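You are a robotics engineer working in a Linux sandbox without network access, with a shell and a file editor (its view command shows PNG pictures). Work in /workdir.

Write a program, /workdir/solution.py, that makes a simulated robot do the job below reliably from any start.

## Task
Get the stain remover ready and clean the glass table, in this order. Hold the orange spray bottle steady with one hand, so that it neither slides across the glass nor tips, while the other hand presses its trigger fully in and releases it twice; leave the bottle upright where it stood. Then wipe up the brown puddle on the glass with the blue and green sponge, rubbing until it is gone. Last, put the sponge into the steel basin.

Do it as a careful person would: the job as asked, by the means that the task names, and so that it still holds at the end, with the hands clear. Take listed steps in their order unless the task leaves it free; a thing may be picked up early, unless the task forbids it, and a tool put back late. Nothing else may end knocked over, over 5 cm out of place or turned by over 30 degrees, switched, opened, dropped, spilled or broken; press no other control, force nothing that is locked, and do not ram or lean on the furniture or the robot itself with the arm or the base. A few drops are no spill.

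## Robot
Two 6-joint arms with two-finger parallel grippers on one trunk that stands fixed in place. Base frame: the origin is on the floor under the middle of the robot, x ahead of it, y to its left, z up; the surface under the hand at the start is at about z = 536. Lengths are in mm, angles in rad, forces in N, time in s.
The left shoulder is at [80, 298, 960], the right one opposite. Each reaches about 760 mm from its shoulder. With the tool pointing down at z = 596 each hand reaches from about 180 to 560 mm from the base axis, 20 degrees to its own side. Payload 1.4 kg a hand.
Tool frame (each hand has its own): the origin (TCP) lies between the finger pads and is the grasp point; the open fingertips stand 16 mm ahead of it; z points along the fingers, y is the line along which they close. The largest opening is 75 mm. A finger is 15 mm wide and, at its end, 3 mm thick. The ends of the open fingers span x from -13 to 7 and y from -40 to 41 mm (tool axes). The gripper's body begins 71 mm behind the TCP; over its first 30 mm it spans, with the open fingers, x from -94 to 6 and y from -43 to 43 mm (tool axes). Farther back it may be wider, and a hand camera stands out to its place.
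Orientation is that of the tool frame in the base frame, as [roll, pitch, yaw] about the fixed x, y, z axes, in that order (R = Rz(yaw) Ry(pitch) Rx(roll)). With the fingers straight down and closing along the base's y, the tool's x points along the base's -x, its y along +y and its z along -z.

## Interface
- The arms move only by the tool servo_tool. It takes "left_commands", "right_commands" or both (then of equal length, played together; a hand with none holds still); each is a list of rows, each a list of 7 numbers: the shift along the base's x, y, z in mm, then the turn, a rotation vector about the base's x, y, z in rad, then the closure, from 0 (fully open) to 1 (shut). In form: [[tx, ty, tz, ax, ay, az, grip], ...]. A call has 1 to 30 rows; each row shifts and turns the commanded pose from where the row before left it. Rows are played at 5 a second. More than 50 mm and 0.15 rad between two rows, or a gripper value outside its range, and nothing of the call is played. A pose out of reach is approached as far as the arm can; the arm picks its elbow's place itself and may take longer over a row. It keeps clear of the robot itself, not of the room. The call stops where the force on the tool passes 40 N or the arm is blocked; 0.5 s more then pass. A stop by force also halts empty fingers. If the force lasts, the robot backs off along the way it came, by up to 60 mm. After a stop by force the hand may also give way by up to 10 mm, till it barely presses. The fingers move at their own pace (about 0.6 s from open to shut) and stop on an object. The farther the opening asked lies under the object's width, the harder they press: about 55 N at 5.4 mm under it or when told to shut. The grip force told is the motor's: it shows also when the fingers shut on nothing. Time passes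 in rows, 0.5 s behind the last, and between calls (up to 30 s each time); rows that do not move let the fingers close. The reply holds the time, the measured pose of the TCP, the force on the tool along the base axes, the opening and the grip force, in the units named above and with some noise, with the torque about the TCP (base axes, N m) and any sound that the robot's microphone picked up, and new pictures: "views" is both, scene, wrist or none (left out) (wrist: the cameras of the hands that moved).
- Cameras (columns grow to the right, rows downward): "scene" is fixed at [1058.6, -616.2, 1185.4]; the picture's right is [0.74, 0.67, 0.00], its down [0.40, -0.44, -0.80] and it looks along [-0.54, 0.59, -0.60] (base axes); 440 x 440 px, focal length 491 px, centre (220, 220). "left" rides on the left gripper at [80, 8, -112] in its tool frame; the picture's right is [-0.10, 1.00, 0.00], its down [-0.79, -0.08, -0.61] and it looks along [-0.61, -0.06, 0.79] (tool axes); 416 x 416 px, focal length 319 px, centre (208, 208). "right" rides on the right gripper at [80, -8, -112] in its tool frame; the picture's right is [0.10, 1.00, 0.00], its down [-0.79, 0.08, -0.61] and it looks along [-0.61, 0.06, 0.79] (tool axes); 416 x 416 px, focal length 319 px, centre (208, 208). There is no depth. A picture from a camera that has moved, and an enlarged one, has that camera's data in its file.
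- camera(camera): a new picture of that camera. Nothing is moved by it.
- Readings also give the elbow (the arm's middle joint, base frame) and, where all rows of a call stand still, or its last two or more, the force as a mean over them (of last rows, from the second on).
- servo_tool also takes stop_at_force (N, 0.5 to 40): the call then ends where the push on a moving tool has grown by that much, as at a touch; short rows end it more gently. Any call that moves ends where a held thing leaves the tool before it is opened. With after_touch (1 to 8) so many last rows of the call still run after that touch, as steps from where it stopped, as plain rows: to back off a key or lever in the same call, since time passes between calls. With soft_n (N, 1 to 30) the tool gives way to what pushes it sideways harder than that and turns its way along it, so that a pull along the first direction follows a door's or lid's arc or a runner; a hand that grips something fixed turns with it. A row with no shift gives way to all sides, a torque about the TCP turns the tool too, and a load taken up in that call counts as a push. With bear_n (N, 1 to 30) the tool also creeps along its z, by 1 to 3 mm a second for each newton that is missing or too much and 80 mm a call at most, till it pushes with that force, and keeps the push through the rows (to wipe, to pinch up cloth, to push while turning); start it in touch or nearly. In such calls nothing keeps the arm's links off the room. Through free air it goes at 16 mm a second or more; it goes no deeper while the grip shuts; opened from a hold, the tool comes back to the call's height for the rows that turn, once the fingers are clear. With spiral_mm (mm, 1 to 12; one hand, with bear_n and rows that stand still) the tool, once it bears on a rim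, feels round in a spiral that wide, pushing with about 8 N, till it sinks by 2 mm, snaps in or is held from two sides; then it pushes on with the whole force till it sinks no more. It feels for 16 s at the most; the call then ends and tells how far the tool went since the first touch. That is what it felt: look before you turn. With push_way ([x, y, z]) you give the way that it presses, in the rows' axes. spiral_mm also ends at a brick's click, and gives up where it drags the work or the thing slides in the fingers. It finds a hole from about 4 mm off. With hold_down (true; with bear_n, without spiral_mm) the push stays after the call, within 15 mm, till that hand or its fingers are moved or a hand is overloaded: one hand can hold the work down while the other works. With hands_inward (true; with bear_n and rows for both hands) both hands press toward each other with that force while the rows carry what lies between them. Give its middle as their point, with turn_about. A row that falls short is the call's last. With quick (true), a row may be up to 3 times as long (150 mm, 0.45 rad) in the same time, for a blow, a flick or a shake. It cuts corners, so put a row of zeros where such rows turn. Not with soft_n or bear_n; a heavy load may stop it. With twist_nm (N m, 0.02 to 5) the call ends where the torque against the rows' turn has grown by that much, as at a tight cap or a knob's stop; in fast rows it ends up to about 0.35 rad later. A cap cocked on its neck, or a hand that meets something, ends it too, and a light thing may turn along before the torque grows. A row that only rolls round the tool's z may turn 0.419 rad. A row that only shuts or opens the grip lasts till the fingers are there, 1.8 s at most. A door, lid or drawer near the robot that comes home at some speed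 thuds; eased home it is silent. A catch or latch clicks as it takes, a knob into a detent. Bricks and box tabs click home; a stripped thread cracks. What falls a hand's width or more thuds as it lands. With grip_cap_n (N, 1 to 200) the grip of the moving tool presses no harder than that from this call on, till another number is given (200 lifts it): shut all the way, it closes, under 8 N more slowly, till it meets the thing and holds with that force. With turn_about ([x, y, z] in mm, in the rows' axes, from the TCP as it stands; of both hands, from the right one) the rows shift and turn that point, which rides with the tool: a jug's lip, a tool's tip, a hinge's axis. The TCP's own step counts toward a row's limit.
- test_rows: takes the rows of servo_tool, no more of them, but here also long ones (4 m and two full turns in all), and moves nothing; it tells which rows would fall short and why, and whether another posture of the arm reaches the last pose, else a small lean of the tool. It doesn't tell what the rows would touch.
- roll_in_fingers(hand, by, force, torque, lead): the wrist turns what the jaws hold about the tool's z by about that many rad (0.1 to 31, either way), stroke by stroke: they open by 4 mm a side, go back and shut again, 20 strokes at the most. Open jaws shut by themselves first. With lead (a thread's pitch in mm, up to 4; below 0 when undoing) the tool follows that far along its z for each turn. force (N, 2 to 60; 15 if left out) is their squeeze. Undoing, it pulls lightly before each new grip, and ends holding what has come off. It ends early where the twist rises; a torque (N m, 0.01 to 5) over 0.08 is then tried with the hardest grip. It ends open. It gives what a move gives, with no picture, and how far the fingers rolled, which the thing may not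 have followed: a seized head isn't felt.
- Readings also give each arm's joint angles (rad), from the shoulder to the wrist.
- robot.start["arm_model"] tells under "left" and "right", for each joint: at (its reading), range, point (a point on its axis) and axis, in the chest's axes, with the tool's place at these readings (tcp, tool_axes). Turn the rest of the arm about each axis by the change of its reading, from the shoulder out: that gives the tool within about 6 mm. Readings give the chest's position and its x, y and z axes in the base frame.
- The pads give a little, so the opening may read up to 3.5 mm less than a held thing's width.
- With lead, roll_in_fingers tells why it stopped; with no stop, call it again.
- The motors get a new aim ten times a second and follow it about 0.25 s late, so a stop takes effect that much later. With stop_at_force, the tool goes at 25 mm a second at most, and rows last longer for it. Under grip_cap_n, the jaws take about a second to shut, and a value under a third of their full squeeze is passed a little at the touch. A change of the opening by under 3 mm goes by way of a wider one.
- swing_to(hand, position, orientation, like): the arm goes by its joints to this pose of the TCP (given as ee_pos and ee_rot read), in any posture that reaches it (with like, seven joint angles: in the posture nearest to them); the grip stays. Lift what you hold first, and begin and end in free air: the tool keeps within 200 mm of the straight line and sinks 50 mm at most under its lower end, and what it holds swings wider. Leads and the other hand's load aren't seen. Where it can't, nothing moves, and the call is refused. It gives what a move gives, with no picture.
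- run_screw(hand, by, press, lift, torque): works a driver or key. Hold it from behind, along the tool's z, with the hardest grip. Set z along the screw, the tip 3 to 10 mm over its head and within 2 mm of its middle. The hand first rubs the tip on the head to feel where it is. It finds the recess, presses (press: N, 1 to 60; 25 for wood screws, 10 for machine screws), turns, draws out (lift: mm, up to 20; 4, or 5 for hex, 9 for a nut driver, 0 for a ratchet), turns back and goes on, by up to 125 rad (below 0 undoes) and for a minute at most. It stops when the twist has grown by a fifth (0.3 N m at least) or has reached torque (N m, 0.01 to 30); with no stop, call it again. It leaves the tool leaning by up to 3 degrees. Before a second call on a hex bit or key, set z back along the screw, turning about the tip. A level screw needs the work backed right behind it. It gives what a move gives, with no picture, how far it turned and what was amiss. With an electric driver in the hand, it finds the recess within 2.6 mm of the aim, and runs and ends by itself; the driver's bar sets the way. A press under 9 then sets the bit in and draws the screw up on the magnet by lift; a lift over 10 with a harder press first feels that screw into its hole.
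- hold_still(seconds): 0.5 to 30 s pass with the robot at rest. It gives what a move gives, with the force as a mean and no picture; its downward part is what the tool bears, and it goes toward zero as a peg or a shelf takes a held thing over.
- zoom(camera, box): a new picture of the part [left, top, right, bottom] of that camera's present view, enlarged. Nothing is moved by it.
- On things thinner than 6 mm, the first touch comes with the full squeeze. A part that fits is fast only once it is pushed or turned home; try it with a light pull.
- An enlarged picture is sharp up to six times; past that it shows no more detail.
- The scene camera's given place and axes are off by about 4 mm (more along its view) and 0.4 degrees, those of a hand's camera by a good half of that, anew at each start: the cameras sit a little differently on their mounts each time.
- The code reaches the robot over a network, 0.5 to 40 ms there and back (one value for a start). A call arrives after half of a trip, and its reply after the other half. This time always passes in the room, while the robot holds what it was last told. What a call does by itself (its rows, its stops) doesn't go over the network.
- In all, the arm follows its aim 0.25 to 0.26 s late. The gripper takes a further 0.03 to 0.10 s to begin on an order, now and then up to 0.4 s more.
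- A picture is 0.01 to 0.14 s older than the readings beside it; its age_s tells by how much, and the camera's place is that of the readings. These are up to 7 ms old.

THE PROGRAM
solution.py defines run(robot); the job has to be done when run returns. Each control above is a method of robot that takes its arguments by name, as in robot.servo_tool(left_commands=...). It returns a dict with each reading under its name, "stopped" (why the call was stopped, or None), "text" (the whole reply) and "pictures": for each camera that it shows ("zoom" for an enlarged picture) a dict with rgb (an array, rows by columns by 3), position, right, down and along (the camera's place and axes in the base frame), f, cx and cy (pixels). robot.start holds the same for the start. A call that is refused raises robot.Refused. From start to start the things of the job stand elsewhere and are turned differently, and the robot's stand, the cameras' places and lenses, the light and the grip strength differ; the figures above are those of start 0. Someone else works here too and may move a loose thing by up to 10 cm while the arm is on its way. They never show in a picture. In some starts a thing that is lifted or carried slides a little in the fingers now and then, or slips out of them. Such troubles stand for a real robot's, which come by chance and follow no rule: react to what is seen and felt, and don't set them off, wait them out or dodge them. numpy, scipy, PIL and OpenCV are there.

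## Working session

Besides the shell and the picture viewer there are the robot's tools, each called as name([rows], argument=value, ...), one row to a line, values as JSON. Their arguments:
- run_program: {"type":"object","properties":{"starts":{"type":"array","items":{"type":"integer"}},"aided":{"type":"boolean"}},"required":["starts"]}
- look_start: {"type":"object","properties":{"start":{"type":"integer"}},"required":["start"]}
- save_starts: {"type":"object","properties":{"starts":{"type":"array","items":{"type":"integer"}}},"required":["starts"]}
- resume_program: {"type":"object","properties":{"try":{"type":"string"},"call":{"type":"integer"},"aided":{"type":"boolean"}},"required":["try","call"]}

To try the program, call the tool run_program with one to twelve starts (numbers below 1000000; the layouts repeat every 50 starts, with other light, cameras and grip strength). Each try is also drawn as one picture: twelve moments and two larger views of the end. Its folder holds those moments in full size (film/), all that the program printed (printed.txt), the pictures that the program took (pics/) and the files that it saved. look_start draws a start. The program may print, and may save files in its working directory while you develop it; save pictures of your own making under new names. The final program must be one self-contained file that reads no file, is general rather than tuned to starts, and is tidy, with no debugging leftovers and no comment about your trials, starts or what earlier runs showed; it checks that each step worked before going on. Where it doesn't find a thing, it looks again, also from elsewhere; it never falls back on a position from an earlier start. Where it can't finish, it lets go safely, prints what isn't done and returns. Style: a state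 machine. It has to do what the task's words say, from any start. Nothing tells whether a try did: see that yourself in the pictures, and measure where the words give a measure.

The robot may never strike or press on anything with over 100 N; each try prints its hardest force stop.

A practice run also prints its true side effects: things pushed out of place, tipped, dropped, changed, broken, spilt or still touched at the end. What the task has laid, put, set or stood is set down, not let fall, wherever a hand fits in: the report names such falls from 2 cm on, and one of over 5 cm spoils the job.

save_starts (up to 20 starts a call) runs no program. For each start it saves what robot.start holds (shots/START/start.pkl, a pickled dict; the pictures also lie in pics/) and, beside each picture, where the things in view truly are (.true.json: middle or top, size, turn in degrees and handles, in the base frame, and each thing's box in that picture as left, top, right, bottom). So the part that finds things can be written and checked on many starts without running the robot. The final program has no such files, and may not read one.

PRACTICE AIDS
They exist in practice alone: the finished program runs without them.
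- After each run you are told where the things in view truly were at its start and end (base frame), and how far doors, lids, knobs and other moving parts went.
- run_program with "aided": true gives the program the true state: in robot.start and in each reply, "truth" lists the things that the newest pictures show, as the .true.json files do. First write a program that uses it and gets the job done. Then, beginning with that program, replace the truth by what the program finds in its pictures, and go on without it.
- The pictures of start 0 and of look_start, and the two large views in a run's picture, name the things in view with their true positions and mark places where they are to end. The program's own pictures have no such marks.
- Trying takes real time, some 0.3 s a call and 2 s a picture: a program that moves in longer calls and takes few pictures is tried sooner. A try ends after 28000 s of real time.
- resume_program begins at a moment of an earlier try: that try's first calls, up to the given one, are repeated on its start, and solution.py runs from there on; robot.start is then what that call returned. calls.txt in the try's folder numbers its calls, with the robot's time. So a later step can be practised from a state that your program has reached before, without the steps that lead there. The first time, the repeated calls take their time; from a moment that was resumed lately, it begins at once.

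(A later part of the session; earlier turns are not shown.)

```bash
cd /workdir; cat src/60_grasps* src/62_sponge*
```

```text
# --------------------------------------------------------------------------- grasps on the bottle

HEAD_WIDTH = 24.0
TRIGGER_PIVOT, TRIGGER_TURN = np.array([34.5, 0, 203]), np.radians(20)
TRIGGER_FACE = np.array([(12.1 - drop / 6.5, y, -28.5 - drop) for drop in (0, 6.5, 13, 19.5) for y in (-6, 0, 6)])
HOLD_STANDOFF, PINCH_STANDOFF = 50.0, 45.0
HOLD_LEEWAY, PINCH_LEEWAY = (4.0, 2.0, 4.0), (2.6, 2.6, 2.6)
LEAST_MARGIN, AMPLE_MARGIN = 2.0, 7.5


@dataclass
class Grasp:
    """A tool pose in a thing's own frame, and how good it is (higher is better)."""

    tool: np.ndarray
    merit: float


@dataclass
class Pinch(Grasp):
    """A grasp round trigger and neck: its way toward the trigger, and its widths before and after the press."""

    across: np.ndarray
    released: float
    pressed: float


def head_holds():
    """Holds across the spray head, from above, from behind or from the front."""
    for degrees, flip, ahead in itertools.product(range(-90, 91, 10), (1, -1), (-22, -14, -6, 5, 17, 28, 37)):
        if flip * degrees <= 10:
            pitch = np.radians(degrees)
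            z = np.sin(pitch) * X - np.cos(pitch) * UP
            x = flip * (np.cos(pitch) * X + np.sin(pitch) * UP)
            spot = np.array([ahead, 0, 209 + ahead / 8]) - 5 * z
            yield Grasp(pose(tool_axes(z, x), spot), -abs(flip * degrees + 15) / 50 - abs(ahead + degrees / 10) / 15)


def pad_margin(points):
    """How far these points (tool frame) lie inside the outline of a finger's face."""
    x, z = points[..., 0], points[..., 2]
    return np.minimum(np.minimum(16 - z, 7 - x), (x + 5 + 0.83 * (16 - z)) / 1.3)


@functools.cache
def finger_face():
    """Points (tool frame) on the face and along the outer edges of the finger on the +y side, when it is shut."""
    def inner(z):
        return np.interp(z, (-40, -20, 16), (3, 2, 0))

    def outer(z):
        return np.interp(z, (-40, -20, 16), (17, 8, 3))

    face = [(x, inner(z), z) for z in range(16, -57, -6) for x in (*range(7, z - 21, -8), z - 21)]
    return np.array(face + [(x, outer(z), z) for z in range(16, -39, -6) for x in (7, z - 21)])


@functools.cache
def bottle_walls():
    """The planes that bound shoulder, nozzle, head and tail, which a pinch must not touch."""
    body, nozzle, head, tail = (BOTTLE.solids[k] for k in (0, 4, -2, -1))
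    return [np.unique(ConvexHull(solid).equations.round(2), axis=0)
            for solid in (body[body[:, 2] > 100], nozzle, head, tail)]


def pinch_axes(camera, slope, swing, roll):
    """The axes of a hand that comes from the bottle's left, and the way from its rear finger to its front one."""
    turned = Rotation.from_euler("yxz", [-roll, slope, -swing], degrees=True).as_matrix()
    return turned @ tool_axes(-Y, camera * UP), turned @ X


@functools.cache
def seat_pinch(camera, slope, swing, roll):
    """Where fingers that lie so cover trigger and neck and have the most room to the rest; None if there is little."""
    axes, across = pinch_axes(camera, slope, swing, roll)
    spots = np.array([height * UP - depth * axes[:, 2] for height in range(141, 169, 2) for depth in range(-10, 13, 2)])
    back = -across * (1, 1, 0) / np.hypot(*across[:2])
    neck = np.array([back * (16.4 if z > 161 else 13.5) + z * UP for z in range(142, 180, 4)])

    def touch(points, way, middle=slice(None)):
        margins = pad_margin((points - spots[:, None]) @ axes)
        covered = margins >= np.minimum(-3, margins.max(1, keepdims=True))
        return margins[:, middle].max(1), np.where(covered, (points - spots[:, None]) @ way, -np.inf).max(1)

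    def room(middle, opening):
        points = middle + np.vstack([finger_face() * (1, s, 1) + s * opening / 2 * Y for s in (-1, 1)]) @ axes.T
        return min((points @ wall[:, :3].T + wall[:, 3]).max(1).min() for wall in bottle_walls())

    ridge = TRIGGER_FACE[:, 1] == 0
    on_neck, rears = touch(neck, -across)
    on_trigger, fronts = touch(TRIGGER_PIVOT + TRIGGER_FACE, across, ridge)
    on_pressed, presseds = touch(TRIGGER_PIVOT + TRIGGER_FACE @ turn(TRIGGER_TURN * Y).T, across, ridge)
    covers = np.minimum(np.min([on_neck - 1, on_trigger, 0.8 * on_pressed], 0), AMPLE_MARGIN)
    best, pinch = LEAST_MARGIN, None
    for margin, spot, rear, front, pressed in zip(covers, spots, rears, fronts, presseds):
        for reach, opening in ((pressed, pressed + rear), (front, front + rear), (front, OPEN)):
            if margin > best:
                margin = min(margin, room(spot + (reach - rear) / 2 * across, opening))
        if margin > best:
            merit = -45 / margin - abs(roll) / 12 - (swing / 15) ** 2 - abs(slope) / 30
            best, pinch = margin, Pinch(pose(axes, spot + (front - rear) / 2 * across), merit,
                                        across, front + rear, pressed + rear)
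    return pinch


def trigger_pinches(hand, bottle):
    """Pinches from either side that the hand may reach, with one finger before the trigger and one behind the neck."""
    swings, rolls = range(-21, 36, 7), range(-20, 21, 10)
    camera_above = itertools.product([1], range(-16, 57, 8), swings, rolls)
    camera_below = itertools.product([-1], range(-16, 21, 4), swings, rolls)
    for lie, mirror in itertools.product([*camera_above, *camera_below], (np.eye(3), np.diag([1, -1, 1]))):
        axes = mirror @ pinch_axes(*lie)[0] @ mirror
        pinch = hand.room(bottle @ pose(axes, (14, 0, 157))) > -0.05 and seat_pinch(*lie)
        if pinch:
            yield replace(pinch, tool=pose(axes, mirror @ pinch.tool[:3, 3]), across=mirror @ pinch.across)


@dataclass
class Option:
    """A grasp that a hand can take: its score, and the balls over the arm as it truly lies and as it reads."""

    grasp: Grasp
    score: float
    balls: np.ndarray
    read: np.ndarray


def reachable(hand, grasps, place, standoff, opening, obstacles, least_room=0.04, least_gap=12):
    """The options among these grasps on a thing at this place, best first."""
    options = []
    for grasp in grasps:
        tool = place @ grasp.tool
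        room = hand.room(tool)
        if room > least_room and (outer_room := hand.room(backed(tool, standoff))) > -0.15:
            q = hand.arm.solve(tool)[0]
            balls = hand.arm.balls(q, opening)
            swept = np.vstack([balls[4:], balls[4:] - [*standoff * tool[:3, 2], 0]])
            gap = min(clearances(swept, obstacles).min(), gaps(balls[:4], obstacles).min())
            if gap > least_gap:
                crossing = max(0.0, q[0] - 0.8)
                repeats = sum(distance(tool, old) < 30 and angle(tool, old) < 0.25 for old in hand.tried)
                ease = 14 * min(room, 0.3) + 6 * min(outer_room, 0.05) - 30 / min(gap, 35)
                options.append(Option(grasp, grasp.merit + ease - 8 * crossing - 4 * repeats, balls,
                                      placed(hand.as_read(tool) @ np.linalg.inv(tool), balls)))
    return sorted(options, key=lambda option: -option.score)


def viewpoints(hand, thing, tool):
    """Tool poses before this one from which the hand's camera sees the whole thing, and best at a slant."""
    centre = raised(thing.place, thing.shape.size[2] / 2)[:3, 3]
    for back, share, *aside in itertools.product((170, 130, 100, 75, 50), (1, 0.7, 0.35, 0), (-1, 0, 1), (-1, 0, 1), (0, 1)):
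        spot = hand.facing(shifted(backed(tool, back), 45 * np.array(aside)), centre, share)
        sight = centre - hand.eye_at(spot)[:3, 3]
        steep = np.hypot(*sight[:2]) < 0.35 * abs(sight[2])
        yield Grasp(spot, 4 * share - abs(back - 130) / 25 - 2.5 * np.linalg.norm(aside) - 4 * steep)


def pinches_beside(presser, bottle, obstacles):
    return reachable(presser, trigger_pinches(presser, bottle), bottle, PINCH_STANDOFF, OPEN, obstacles, 0.015, 5)


def teamed(hold, pinches):
    """The pinches that keep clear of the holding arm, each with the pair's score.

    The robot keeps its arms apart by their readings, so they need room as they read, too.
    """
    spaced = ((pinch, gaps(hold.balls, pinch.balls).min(), gaps(hold.read, pinch.read).min()) for pinch in pinches)
    return [(pinch.grasp, hold.score + pinch.score - 45 / min(gap, 22) - max(0, 4 - read_gap) / 3)
            for pinch, gap, read_gap in spaced if gap > 4]


def plan_pumping(holder, presser, bottle, obstacles):
    """The ways in which these hands can share the work: (hold, pinch, score)."""
    holds = reachable(holder, head_holds(), bottle, HOLD_STANDOFF, HEAD_WIDTH, obstacles, 0.015)
    pinches = pinches_beside(presser, bottle, obstacles) if holds else []
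    return [(hold, pinch, score) for hold in holds for pinch, score in teamed(hold, pinches)]
# --------------------------------------------------------------------------- plans for the sponge

SPONGE_STANDOFF, LIFT, OVER_RIM = 45.0, 45.0, BASIN_HEIGHT + 35.0
SPONGE_LEEWAY = (7.0, 4.0, 3.5)


@dataclass
class Squeeze(Grasp):
    """A grasp on the sponge, and its load once that has settled between the pads; one kind gives one load."""

    load: Load
    kind: tuple


def sponge_grasps(shape, leans=(0, -8, 8, -15, 15)):
    """Grasps from above across the sponge's width. For more reach they tilt, lean or lie off its middle."""
    tips = np.array(list(itertools.product((-5, 7), (-40, 40), [16])))
    for flip, tilt, back, lean in itertools.product((1, -1), range(-40, 21, 10), (-15, 0, 20), leans):
        upright = turn(np.radians(flip * tilt) * Y) @ tool_axes(-UP, -flip * X)
        axes = turn(np.radians(lean) * X) @ upright
        x, y, _ = axes @ (4, 0, -5) - flip * back * X
        z = shape.size[2] - 27 - (tips @ axes.T)[:, 2].min()
        yield Squeeze(pose(axes, (x, y, z)), -abs(tilt) / 12 - abs(lean) / 2 - abs(back) / 12,
                      Load(shape, pose(upright, (x, 0, z))), (tilt, back))


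def held_width(shape):
    """The opening at which the fingers hold the soft sponge without crushing it."""
    return 0.585 * shape.size[1]


def zigzag(low, high):
    """Strokes to and fro along y, lane by lane, that take the sponge over this rectangle."""
    inset = min(15.0, (high[0] - low[0]) / 2)
    lanes = np.linspace(low[0] + inset, high[0] - inset, int((high[0] - low[0] - 2 * inset) / 30) + 2)
    stroke = np.linspace(low[1] - 15, high[1] + 15, int((high[1] - low[1] + 30) / 12) + 2)
    return np.array([(x, y, 0) for x in lanes for y in (*stroke, *stroke[::-1])])


def kept_clear(shifts, balls, obstacles, margin):
    """The shifts of these balls, each drawn toward the freest one till it keeps the margin; None if none does."""
    contacts = (obstacles[None] - balls[:, None] * (1, 1, 1, -1)).reshape(-1, 4)
    contacts = contacts[np.linalg.norm(contacts[:, :3], axis=1) - contacts[:, 3] < 180]

    def room(points):
        return (cdist(points, contacts[:, :3]) - contacts[:, 3]).min(1, initial=np.inf)

    anchor = shifts[room(shifts).argmax()]
    steps = anchor + np.linspace(0, 1, 51)[:, None, None] * (shifts - anchor)
    free = np.logical_and.accumulate([room(step) > margin for step in steps]).sum(0)
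    return steps[free - 1, np.arange(len(shifts))] if free.all() else None


def rubbing(shape, track, points):
    """How well the sponge rubs each point, from 0 to 1, along this track in its own axes; its edge counts for little."""
    inside = (shape.size / 2 - np.abs(points[:, None] - track[1:]))[..., :2].min(2)
    return np.minimum(ramp(inside, 6, 20) @ np.linalg.norm(np.diff(track, axis=0), axis=1) / 50, 1)


def plan_wipe(hand, load, points, obstacles, margin):
    """Tool poses that rub the sponge over these points, which of the points they cover, and a score; or None."""
    plans = []
    for yaw in np.radians(range(0, 360, 15)):
        frame = standing(*points.mean(0)[:2], yaw)
        tool = frame @ load.grasp
        q, room = hand.arm.solve(tool)
        if room < 0.1:
            continue
        local = apply(np.linalg.inv(frame), points)
        balls = hand.arm.balls(q, held_width(load.shape), load.balls - [0, 0, 0, 14])
        shifts = kept_clear(zigzag(local.min(0), local.max(0)) @ frame[:3, :3].T, balls, obstacles, margin)
        if shifts is None:
            continue
        tools = [shifted(tool, shift) for shift in shifts]
        if all(hand.arm.solve(raised(tool, height))[1] > 0.03 for tool in tools[::3] for height in (-15, LIFT)):
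            rubbed = rubbing(load.shape, shifts @ frame[:3, :3], local)
            plans.append((tools, rubbed > 0.5, 300 * rubbed.mean() - abs(q[5])))
    return max(plans, key=last, default=None)


def plan_stowing(hand, load, basin, obstacles):
    """The tool pose that lays the load into the basin, and a score; or None.

    For more reach the load may touch down on one end, or else be let go just over the floor.
    """
    inward = hand.arm.inward(basin.place)
    facing = np.arctan2(inward[1], inward[0]) - heading(load.grasp)
    ways = []
    for yaw, tip in itertools.product((0, -0.2, 0.2), np.radians(range(-35, 21, 5))):
        axes = turn(tip * np.cross(inward, UP)) @ turn((facing + yaw) * UP)
        lowest = (np.vstack(load.shape.solids) @ axes.T)[:, 2].min()
        for offset, height in itertools.product(range(-12, 61, 12), (0, 10, 20)):
            place = pose(axes, offset * inward + (BASIN_FLOOR - lowest + height) * UP)
            if gaps(placed(place, load.shape.balls), BASIN.balls).min() > 0:
                fall = apply(place, load.shape.middle)[2] - load.shape.middle[2] - BASIN_FLOOR
                ways.append(Grasp(place @ load.grasp, -abs(offset) / 25 - fall / 8 - max(0, fall - 12) / 2 - height / 3))
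    options = [(basin.place @ way.grasp.tool, way.score + 0.2 * min(gaps(way.balls, basin.balls).min(), 30))
               for way in reachable(hand, ways, basin.place, 0, OPEN, obstacles)]
    return max((option for option in options if hand.arm.solve(raised(option[0], OVER_RIM))[1] > 0.03),
               key=last, default=None)


def plan_pick(hands, sponge, obstacles, plan_use):
    """The hand and grasp that best serve a use, which `plan_use(hand, load)` plans and scores; or None."""
    options = []
    for hand in hands:
        kinds = {}
        for option in reachable(hand, sponge_grasps(sponge.shape), sponge.place, SPONGE_STANDOFF, OPEN, obstacles):
            kinds.setdefault(option.grasp.kind, option)
        for option in kinds.values():
            use = plan_use(hand, option.grasp.load)
            if use:
                options.append((hand, option.grasp, option.score + last(use)))
    return max(options, key=last, default=None)


def plan_handover(giver, taker, takings, ground, keep_off, obstacles):
    """Places of the sponge, best first, at which the giver can set it down and the taker has one of its takings.

    They lie within the hull of the `ground` points and, if that can be done, away from the `keep_off` points.
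    """
    walls = ConvexHull(ground[:, :2]).equations
    spots = level_grid(TABLE_Z, 25.0).reshape(-1, 3)
    spots = spots[(spots[:, :2] @ walls[:, :2].T + walls[:, 2]).max(1) < 0]
    spots = spots[np.max([np.linalg.norm((spots - hand.arm.root)[:, :2], axis=1) for hand in (giver, taker)], 0) < 600]
    options = []
    for spot, yaw in itertools.product(spots, np.radians(range(0, 360, 20))):
        place = standing(*spot[:2], yaw)
        giving = reachable(giver, [Grasp(giver.load.grasp, 0)], place, LIFT, OPEN, obstacles)
        if giving and gaps(placed(place, giver.load.shape.balls), obstacles).min() > 30:
            taking = reachable(taker, takings, place, SPONGE_STANDOFF, OPEN, obstacles)
            if taking:
                apart = np.linalg.norm(keep_off - spot, axis=1).min()
                options.append((place, giving[0].score + taking[0].score + min(apart, 70) / 8))
    return [place for place, _ in sorted(options, key=last, reverse=True)]
```

```bash
cd /workdir; cat src/65_scout* src/40_finding*; cat dev/log.py; cat build.sh
```

```text
# --------------------------------------------------------------------------- keeping track of the things

class Scout:
    """Finds the things with the scene camera or, where that fails, with a hand's, and keeps their places."""

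    UNKNOWN = np.array([[450.0, 0.0, TABLE_Z + 235 - 5000, 5000.0]])
    WORK_AREA = np.array([(x, y, TABLE_Z + 20) for x in range(310, 800, 40) for y in range(-440, 441, 40)
                          if np.hypot(x, y) < 780])
    LOOKOUTS = 5

    def __init__(self, rig):
        self.rig = rig
        self.bottle = self.basin = self.sponge = None
        self.parking = {hand: self.parking_for(hand.arm) for hand in rig.hands}

    def parking_for(self, arm):
        """The tool pose above the things at which the arm hides the least from the scene camera."""
        points = np.vstack([self.WORK_AREA, self.WORK_AREA[np.abs(self.WORK_AREA[:, 1]) < 220] + 180 * UP])

        def merit(tool):
            q, room = arm.solve(tool)
            balls = arm.balls(q)
            is_free = room > 0.1 and clearances(balls, self.UNKNOWN).min() > 20
            return is_free, round(unblocked(self.rig.camera.origin, points, balls).mean(), 2)

        spots = itertools.product((330, 380), (330, 430, 230), (900, 1000))
        return max((pointing_down((x, y * arm.side, z)) for x, y, z in spots), key=merit)

    def things(self, but=None):
        return [thing for thing in (self.bottle, self.basin, self.sponge) if thing and thing is not but]

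    def obstacles(self, but=None):
        """Balls over the things; till bottle and basin are found, one that covers all that may stand there."""
        return np.vstack([thing.balls for thing in self.things(but)]) if self.bottle and self.basin else self.UNKNOWN

    def park(self, hand):
        hand.forget_error()
        if distance(hand.tool, self.parking[hand]) > 30:
            hand.travel(self.parking[hand], self.obstacles())

    def without(self, things, view):
        for thing in filter(None, things):
            view.hide(thing.place, thing.shape.solids, 6 / max(view.depth(thing.middle), 100))
        return view

    def lookouts(self, points):
        """Hands and tool poses above the things, with scores for how many of the points their cameras show."""
        points = points[::len(points) // 80 + 1]
        screens = [thing.balls for thing in self.things()]
        for hand, x, y, yaw, tilt in itertools.product(self.rig.hands, range(240, 561, 80), range(-400, 401, 80),
                                                       (-0.7, 0, 0.7), (-0.3, 0, 0.3)):
            azimuth = np.arctan2(y - hand.arm.root[1], x - hand.arm.root[0])
            tool = pointing_down((x, y, TABLE_Z + 300), azimuth + yaw) @ pose(turn(tilt * Y))
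            q, room = hand.arm.solve(tool)
            if room > 0.1 and not any(distance(tool, old) < 100 for old in hand.tried[-2:]):
                balls = np.vstack([hand.arm.balls(q), self.rig.other(hand).balls()])
                hand.camera.place = hand.eye_at(tool)
                score = hand.camera.would_show(points, np.vstack([balls, *screens])).mean()
                if self.bottle:
                    score *= 1 + hand.camera.would_show(self.bottle.balls[:, :3], balls).mean() ** 4
                yield hand, tool, score - 0.03 * (abs(yaw) + abs(tilt))

    def look_over(self, points):
        """A hand's view of these points. Where the bottle shows in it, that tells how the camera truly lies."""
        lookouts = sorted(self.lookouts(points), key=last, reverse=True)
        hand = lookouts[0][0]
        hand.tried.append(hand.travel_to_first([tool for owner, tool, _ in lookouts if owner is hand], self.obstacles()))
        view = hand.look()
        if self.bottle:
            with contextlib.suppress(Setback):
                hand.correct(hand.recognise(BOTTLE, self.bottle.place, view), self.bottle.place)
                view.place = hand.eye_at(hand.tool)
        self.park(hand)
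        return view

    def search(self, name, sight, screens):
        """What `sight` finds in the scene view, or else in hand views of the parts that were not seen yet."""
        unseen = self.WORK_AREA
        for attempt in range(1 + self.LOOKOUTS):
            view = self.without(screens, self.look_over(unseen) if attempt else self.rig.look())
            thing = sight(view)
            if thing:
                return thing
            unseen = unseen[~view.shows(unseen)]
            unseen = unseen if len(unseen) > 2 else self.WORK_AREA
        raise Setback(f"the {name} is not to be seen")

    def sight(self, shapes, view, screens):
        """The thing of one of these shapes that the view shows, or None."""
        for spot in likely_spots(shapes[0], view):
            close = view
            if view.fixed:
                close = self.without(screens, self.rig.look(spot + shapes[0].middle, 70 + shapes[0].size.max() / 2))
            thing, score = max((fit_on_table(shape, close, spot) for shape in shapes), key=last)
            if score > 0.68:
                return thing
        return None

    def sight_bottle(self, view):
        return self.sight([BOTTLE], view, [])

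    def sight_sponge(self, view):
        return self.sight(SPONGES, view, [self.bottle])

    def sight_basin(self, view):
        basin, score = find_rim(view)
        if view.fixed:
            basin, score = find_rim(self.without([self.bottle], self.rig.look(basin.middle, 190)))
        return basin if score > 0.42 else None

    def find_bottle(self):
        self.bottle = self.search("bottle", self.sight_bottle, [])

    def find_basin(self):
        self.basin = self.search("basin", self.sight_basin, [self.bottle])

    def find_sponge(self):
        self.sponge = self.search("sponge", self.sight_sponge, [self.bottle])

    def glance(self):
        """Follows bottle and basin, as far as the scene camera sees them, in case someone has moved them."""
        view = self.rig.look()
        self.bottle = self.sight_bottle(view) or self.bottle
        self.basin = self.sight_basin(self.without([self.bottle], view)) or self.basin

    def find_puddle(self):
        """The table's cells around the puddle, and its points."""
        stains = Stains()
        stains.add(self.without(self.things(), self.rig.look()))
        patch, whole = stains.puddle()
        if patch is not None:
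            closer = Stains()
            closer.add(self.without(self.things(), self.rig.look(Stains.GRID[patch].mean(0), 170)))
            stains = closer if closer.puddle()[1] else stains
        for _ in range(self.LOOKOUTS):
            patch, whole = stains.puddle()
            if whole:
                break
            near = np.linalg.norm(Stains.GRID - self.bottle.place[:3, 3], axis=2) < 330
            wanted = ~stains.seen & (near if patch is None else stains.widened(patch, 90))
            stains.add(self.without(self.things(), self.look_over(Stains.GRID[wanted if wanted.any() else near])))
        patch, whole = stains.puddle()
        if patch is None:
            raise Setback("the puddle is not to be seen")
        region = stains.widened(patch, 14)
        return region, stains.remains(region)

    def find_remains(self, region):
        """The points of the region that are still brown."""
        stains = Stains()
        stains.add(self.without(self.things(), self.rig.look(Stains.GRID[region].mean(0), 170)))
        covered = np.any([cdist(Stains.GRID[region], thing.balls[:, :3]).min(1) < 45 for thing in self.things()], 0)
        for _ in range(2):
            unseen = ~stains.seen[region] & ~covered
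            if unseen.mean() > 0.01:
                stains.add(self.without(self.things(), self.look_over(Stains.GRID[region][unseen])))
        return stains.remains(region)

    def sponge_is_in_basin(self):
        return (shows_sponge_in(self.basin, self.rig.look(self.basin.middle, 190)) or
                shows_sponge_in(self.basin, self.look_over(apply(self.basin.place, ring(30, 50, 50)))))


# --------------------------------------------------------------------------- finding things

AREA = np.array([[150.0, -560.0], [900.0, 600.0]])


def level_grid(height, step):
    """Points over the work area, as rows along y and columns along x."""
    xs, ys = np.meshgrid(*(np.arange(low, high, step) for low, high in AREA.T))
    return np.dstack([xs, ys, np.full(xs.shape, height)])


def peaks(scores, points, count, apart):
    """The best points that lie at least so far apart, with their scores."""
    scores, points = scores.ravel().copy(), points.reshape(-1, 3)
    for _ in range(count):
        best = scores.argmax()
        yield points[best], float(scores[best])
        scores[np.linalg.norm(points - points[best], axis=1) < apart] = -np.inf


def likely_spots(shape, view):
    """Places on the table where a patch of the shape's tint and size stands out."""
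    grid = level_grid(TABLE_Z, 8.0)
    sideways = np.cross(grid - view.origin, UP)
    sideways /= np.linalg.norm(sideways, axis=2, keepdims=True) + 1e-9

    def tint(marks):
        points = np.stack([grid + side * sideways + height * UP for side, height in marks])
        return view.sample(view.tints[shape.tint] * view.seen, view.project(points)).mean(0)

    inside = [(side * near, height) for near, _, height in shape.girths for side in (-1, 0, 1)]
    outside = [(side * far, height) for _, far, height in shape.girths for side in (-1, 1)]
    return [spot for spot, score in peaks(tint(inside) - tint(outside), grid, 3, 70) if score > 0.25]


def fit_on_table(shape, view, spot):
    """The shape as it best stands near the spot, and how well it fits there."""
    def stood(place, yaw):
        return standing(*view.on_level(apply(place, shape.middle), TABLE_Z + shape.middle[2])[:2], yaw)

    reach = 35 * view.focal / view.depth(spot)
    guesses = sorted((stood(slide_onto(shape, view, standing(*spot[:2], yaw), reach), yaw)
                      for yaw in np.arange(0, shape.period, np.pi / 8)), key=lambda guess: -cover(shape, view, guess))
    spread = np.array([12, 12, 4, 0.005, 0.005, 0.3] if view.fixed else [12, 12, 11, 0.07, 0.07, 0.3])
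    fits = [fit_shape(shape, view, guess, spread, (14, 10, 7, 5, 4, 3)) for guess in guesses[:len(guesses) // 3 + 1]]
    place, score = max(fits, key=last)
    return Thing(shape, stood(place, heading(place)) if view.fixed else levelled(place, view.origin)), score


def find_rim(view):
    """The basin, and how well the part of its rim that is in view shows."""
    step = 2.0
    grid = level_grid(TABLE_Z + BASIN_HEIGHT, step)
    image = np.log(view.sample(view.colour.mean(2), view.project(grid)) + 12)
    seen = cv2.erode(view.shows(grid).astype(np.float32), disc(2))
    slope = (cv2.Sobel(image, cv2.CV_32F, 1, 0) + 1j * cv2.Sobel(image, cv2.CV_32F, 0, 1)) / 8
    edges = seen * slope ** 2 / (np.abs(slope) ** 2 + 0.012 ** 2)
    span = np.arange(-BASIN_RADIUS - 12, BASIN_RADIUS + 12.1, step)
    offsets = span[None, :] + 1j * span[:, None]
    band = np.exp(-0.5 * ((np.abs(offsets) - BASIN_RADIUS) / 2.5) ** 2)
    radial = band * np.exp(2j * np.angle(offsets))

    def along_rim(values, weights):
        return cv2.filter2D(values.astype(np.float32), -1, (weights / band.sum()).astype(np.float32),
                            borderType=cv2.BORDER_CONSTANT)

    scores = along_rim(edges.real, radial.real) + along_rim(edges.imag, radial.imag)
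    middle, score = next(peaks(scores / np.maximum(along_rim(seen, band), 0.5), grid, 1, 0))
    return Thing(BASIN, standing(*middle[:2], 0)), score


def shows_sponge_in(basin, view):
    """Whether a good part of the sponge shows within the basin's rim."""
    inside = np.zeros(view.seen.shape, np.uint8)
    view.paint(inside, apply(basin.place, ring(BASIN_HEIGHT, BASIN_RADIUS - 10, BASIN_RADIUS - 10)), 1)
    pixel = view.depth(basin.place[:3, 3]) / view.focal
    return ((view.tints["blue-green"] > 0.8) * view.seen * inside).sum() * pixel ** 2 > 1200


class Stains:
    """A map of the table's level, put together from several views: what has been seen, and how brown it is."""

    CELL, FAINT, STRONG = 2.0, 0.2, 0.36
    GRID = level_grid(TABLE_Z, CELL)

    def __init__(self):
        self.seen = np.zeros(self.GRID.shape[:2], bool)
        self.tone = np.zeros(self.seen.shape)

    def add(self, view):
        rays = self.GRID - view.origin
        seen = self.widened(view.shows(self.GRID) & (-rays[..., 2] > 0.4 * np.linalg.norm(rays, axis=2)), -2)
        red, _, blue = cv2.split(view.sample(view.colour, view.project(self.GRID)))
        tone = cv2.GaussianBlur(np.log((red + 8) / (blue + 8)), (0, 0), 0.7)
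        glass = seen & (np.abs(tone) < 0.25)
        if glass.any():
            fresh = seen & ~self.widened(self.seen, -6)
            self.tone[fresh] = np.maximum(self.tone, tone - np.median(tone[glass]))[fresh]
            self.seen |= seen

    def widened(self, cells, by):
        change = cv2.dilate if by > 0 else cv2.erode
        return change(cells.astype(np.uint8), disc(abs(by) / self.CELL)) > 0

    def patches(self, cells, least_area):
        count, labels, stats, _ = cv2.connectedComponentsWithStats(cells.astype(np.uint8))
        return [labels == k for k in range(1, count) if stats[k, cv2.CC_STAT_AREA] * self.CELL ** 2 >= least_area]

    def puddle(self):
        """The thickest compact brown patch with clean glass around it (or None), and whether it is a whole puddle."""
        def thickness(patch):
            return cv2.distanceTransform(patch.astype(np.uint8), cv2.DIST_L2, 3).max() * self.CELL

        def stands_alone(patch):
            around = self.tone[self.widened(patch, 24) & ~self.widened(patch, 8) & self.seen]
            return np.ptp(self.GRID[patch], axis=0).max() < 180 and (around > 0.15).sum() < 0.15 * around.size

        def is_whole(patch):
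            return thickness(patch) > 25 and self.seen[self.widened(patch, 4) & ~patch].mean() > 0.85

        filled = self.widened(self.widened(self.tone > self.STRONG, 4), -4)
        patch = max(filter(stands_alone, self.patches(filled, 200)), key=thickness, default=None)
        return patch, patch is not None and is_whole(patch)

    def remains(self, region):
        """The points of the clearly brown patches that lie mostly in the region."""
        patches = [patch for patch in self.patches((self.tone > self.FAINT) & self.widened(region, 70), 8)
                   if region[patch].mean() > 0.6 and self.tone[patch].max() > self.STRONG]
        return self.GRID[np.any([np.zeros_like(region), *patches], axis=0)]




# ---- DEV LOGGING
import time as _t
np.set_printoptions(suppress=True,precision=1,linewidth=220)
_T={};_N=[0];_TRACK=[False];_print=print;_LOG=[]
def print(*a,**k):
    with open('log.txt','a') as f: _print(*a,file=f)
    if not str(a[0]).startswith((' ','[')): _print(*a)
def _truth():
    T=_T;o={}
    if 'small spray bottle' in T:
        b=T['small spray bottle'];B=standing(*b['centre'][:2],np.radians(b['yaw']+180));o['bottle']=shifted(B,-8.3*B[:3,0])
    if 'sponge' in T:
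        k=np.array(T['sponge']['corners']);e=max((k[1]-k[0],k[2]-k[1]),key=lambda e:np.linalg.norm(e[:2]));o['sponge']=raised(standing(*T['sponge']['centre'][:2],np.arctan2(e[1],e[0])),T['sponge']['centre'][2]-552)
    if 'steel basin' in T: o['basin']=standing(*T['steel basin']['centre'][:2],0)
    return o
_call=Rig.call
def call(self,control,**a):
    _N[0]+=1
    r=_call(self,control,**a)
    for t in r.get('truth') or []: _T[t['name']]=t
    if r.get('stopped'): print('   ! call',_N[0],r['stopped'][:150])
    for l in r['text'].split('\n'):
        if 'short' in l or (a.get('bear_n') and not re.match(r'(left|right)_|chest|time|\w+ joints',l)): print('   ! text',_N[0],control,l[:220])
    if _TRACK[0] and control=='servo_tool' and self.robot.start.get('truth'):
        h=self.left if 'left_commands' in a else self.right
        if _TRACK[0](h):
            for t in self.robot.camera(camera=h.name).get('truth') or []: _T[t['name']]=t
            b=_T['small spray bottle'];n=h.name
            print(f"       ~{_N[0]} {n} rows{len(a[n+'_commands'])} B{b['centre']} {b['yaw']} {b['tilt']} trig{_T.get('small spray bottle trigger',{}).get('now')} open{h.opening} {h.squeeze} L{r['left_ee_pos']} {r['left_contact_force']} R{r['right_ee_pos']} {r['right_contact_force']}")
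    if control=='servo_tool':
        for n in('left','right'):
            if n+'_commands' in a:
                rows=np.array(a[n+'_commands'])
                with open('moves.txt','a') as f: _print(_N[0],n,len(rows),'sum',rows[:,:3].sum(0),np.degrees(rows[:,3:6].sum(0)),'from',getattr(self,n).command[:3,3],'pos',r[n+'_ee_pos'],'rot',r[n+'_ee_rot'],'q',r[n+'_joint angles'],'F',r[n+'_contact_force'],r[n+'_opening'],r[n+'_grip_force'],r['stopped'] or '',file=f)
        if r.get('stopped') and 'left the tool' not in r['stopped']: self.robot.camera(camera='scene')
    if r.get('sound'): print('   ! sound',_N[0],r['sound'])
    return r
Rig.call=call
def _wrap(name):
    f=getattr(Job,name)
    def g(self,*a,**k):
        print(f"[{_N[0]}] t={self.rig.reading['time']:.0f} {name}",flush=True)
        try: return f(self,*a,**k)
        finally:
            T=_truth();row=''
            for n in('bottle','basin','sponge'):
                th=getattr(self.scout,n)
                if th and n in T and name in('survey','release','hand_over','stow','verify','take_hold'): row+=f" {n} {th.place[:2,3]} err{(th.place-T[n])[:2,3]} {np.degrees((heading(th.place)-heading(T[n])+th.shape.period/2)%th.shape.period-th.shape.period/2):.0f}d"
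            b=_T.get('small spray bottle')
            if b and name in('survey','take_hold','reach_trigger','pump','release','wipe','verify'): row+=f" B{b['centre']} {b['yaw']} {b['tilt']}"
            if name=='take_hold' and self.holder: row+=f" holder {self.holder.name} {self.holder.opening} {self.holder.squeeze}"
            if name in('find_puddle','inspect') and self.stains is not None: row+=f" stains {len(self.stains)*4} {self.stains.mean(0) if len(self.stains) else ''}"
            if name in('pick','wipe') and self.carrier: row+=f" {self.carrier.name} {self.carrier.opening} {self.carrier.squeeze} shift{self.carrier.shift} twist{np.degrees(Rotation.from_matrix(self.carrier.twist).as_rotvec())}"
            if row: print('  ',row)
    setattr(Job,name,g)
for n in 'survey aim take_hold reach_trigger pump release find_puddle pick wipe hand_over inspect stow verify'.split(): _wrap(n)
import pickle as _pk
_fit=fit_shape;_F=[];_R=[]
def fit_shape(*a,**k):
    r=_fit(*a,**k)
    if a[0].girths: _F.append((r,a[0],a[1]))
    return r
_rec=Hand.recognise
def recognise(self,shape,guess,view=None,roughly=True):
    _F.clear()
    try: return _rec(self,shape,guess,view,roughly)
    finally:
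        if _F:
            (p,f),sh,v=max(_F,key=lambda r:r[0][1]);T=_truth().get('bottle' if shape is BOTTLE else 'sponge')
            print(f"     [{_N[0]}] see {self.name} {shape.tint} {[round(r[0][1],2) for r in _F]} c{cover(sh,v,p):.2f} d{apply(p,sh.middle)-apply(guess,sh.middle)} r{np.degrees(turn_between(guess,p))} rel{(np.linalg.inv(p)@self.tool)[:3,3]} sh{self.shift} tw{np.degrees(Rotation.from_matrix(self.twist).as_rotvec())}")
            _pk.dump(dict(colour=v.colour.astype(np.uint8),seen=v.seen>0,place=v.place,focal=v.focal,centre=v.centre,guess=guess,fit=p,score=f,tint=shape.tint,roughly=roughly,tool=self.tool,reported=self.reported,q=self.q,truth=T,hand=self.name),open(f'see_{_N[0]:03d}.pkl','wb'))
Hand.recognise=recognise
_fot=fit_on_table
def fit_on_table(shape,view,spot):
    r=_fot(shape,view,spot);print(f"     [{_N[0]}] fit {shape.tint} {shape.size[2]:.0f} {'scene' if view.fixed else 'hand'} {r[0].place[:2,3]} {r[1]:.2f}");return r
_fr=find_rim
def find_rim(view):
    r=_fr(view);print(f"     [{_N[0]}] rim {r[0].place[:2,3]} {r[1]:.2f}");return r
_wt=Job.work_trigger
def work_trigger(self,*w):
    _wt(self,*w)
    if self.rig.robot.start.get('truth') and not _TRACK[0]: self.rig.call('camera',camera='scene')
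    print('     trigger',self.presser.opening,self.presser.squeeze,round(self.pinch.released,1),round(self.pinch.pressed,1),_T.get('small spray bottle trigger',{}).get('now'),_T.get('small spray bottle',{}).get('centre'))
Job.work_trigger=work_trigger
_lo=Scout.look_over
def look_over(self,p):
    print('     lookout for',len(p),'points');return _lo(self,p)
Scout.look_over=look_over
_sj=Hand.set_jaws
def set_jaws(self,o,force=None):
    tr=getattr(self,'_rel',None)
    _sj(self,o,force)
Hand.set_jaws=set_jaws
_sd=Job.set_down
def set_down(self,hand,tool):
    g=hand.load.grasp;P=tool@np.linalg.inv(g)
    if self.rig.robot.start.get('truth'):
        self.rig.call('camera',camera=hand.name);print('     held sponge: believed',apply(hand.tool@np.linalg.inv(g),(0,0,16)),'true',_T['sponge']['centre'])
    print('     set down at',apply(P,(0,0,16)),'tip',round(np.degrees(np.arccos(min(1,P[2,2])))),'gap',round(gaps(hand.arm.balls(hand.arm.solve(tool)[0]),self.scout.basin.balls).min()))
    _sd(self,hand,tool)
Job.set_down=set_down
_pw=Job.plan_wipe
def _plan_wipe(self,hand,load,points):
    r=_pw(self,hand,load,points)
    if hand.load and r: print('     wipe plan',len(points),'covered',round(r[1].mean(),3),'rows',len(r[0]))
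    return r
Job.plan_wipe=_plan_wipe

def _desc(p):
    a=p.across*(1,-np.sign(p.tool[1,2]),1);z=p.tool[:3,2]*(1,-np.sign(p.tool[1,2]),1)
    M=np.column_stack([a,-z,np.cross(a,-z)]);r,sl,sw=Rotation.from_matrix(M).as_euler('yxz',degrees=True);r,sw=-r,-sw
    m=-45/(p.merit+abs(r)/12+(sw/15)**2+abs(sl)/30)
    return f"({np.sign(p.tool[2,0]):+.0f},{sl:3.0f},{sw:3.0f},{r:3.0f}) m{m:4.1f}"
_hi=Job.home_in
def home_in(self,hand,thing,grasp,*a,**k):
    T=thing.place@grasp.tool
    print('     home',hand.name,grasp.tool[:3,3],'z',grasp.tool[:3,2].round(2).tolist(),_desc(grasp) if isinstance(grasp,Pinch) else '',f"room{hand.room(T):.2f} gap{gaps(hand.arm.balls(hand.arm.solve(T)[0]),self.rig.other(hand).balls()).min():.0f}")
    seen=_hi(self,hand,thing,grasp,*a,**k)
    print('     miss',apply(np.linalg.inv(seen@grasp.tool),hand.tool[:3,3]),np.degrees(turn_between(seen@grasp.tool,hand.tool)))
    return seen
Job.home_in=home_in
_fo=Hand.follow
def follow(self,path,closures=None,touching=False,**k):
    if not(self.load and touching and len(path)>12 and self.rig.robot.start.get('truth') and _WIPETRACK): return _fo(self,path,closures,touching,**k)
    for i in range(0,len(path),11):
        _fo(self,path[i:i+11],None,True,**k);self.rig.look(_truth()['bottle'][:3,3]+140*UP,170)
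        P=self.tool@np.linalg.inv(self.load.grasp);T=_truth();b=_T['small spray bottle']
        sb=Thing(self.load.shape,T['sponge']);d=cdist(apply(T['sponge'],np.vstack([ring(10,47,31.7,8,64)])),apply(T['bottle'],ring(10,40.8,25.9,2.6,64))).min()
        e=T['sponge'][:3,3]-P[:3,3]
        print(f"       wipe err base{e} own{P[:3,:3].T@e} yaw{np.degrees((heading(T['sponge'])-heading(P)+np.pi/2)%np.pi-np.pi/2):.0f} dist {d:.0f} [{_N[0]}] handgap {(g:=gaps(placed(T['bottle'],BOTTLE.balls),np.delete(self.balls(),range(26,26+len(self.load.balls)),0)+[*e,0])).min():.0f}#{g.argmin()} B{b['centre']} {b['yaw']} F{self.rig.reading[self.name+'_contact_force']}")
Hand.follow=follow
_WIPETRACK=False
#!/bin/bash
cd /workdir; cat "$@" > solution.py; python3 -m py_compile solution.py
```

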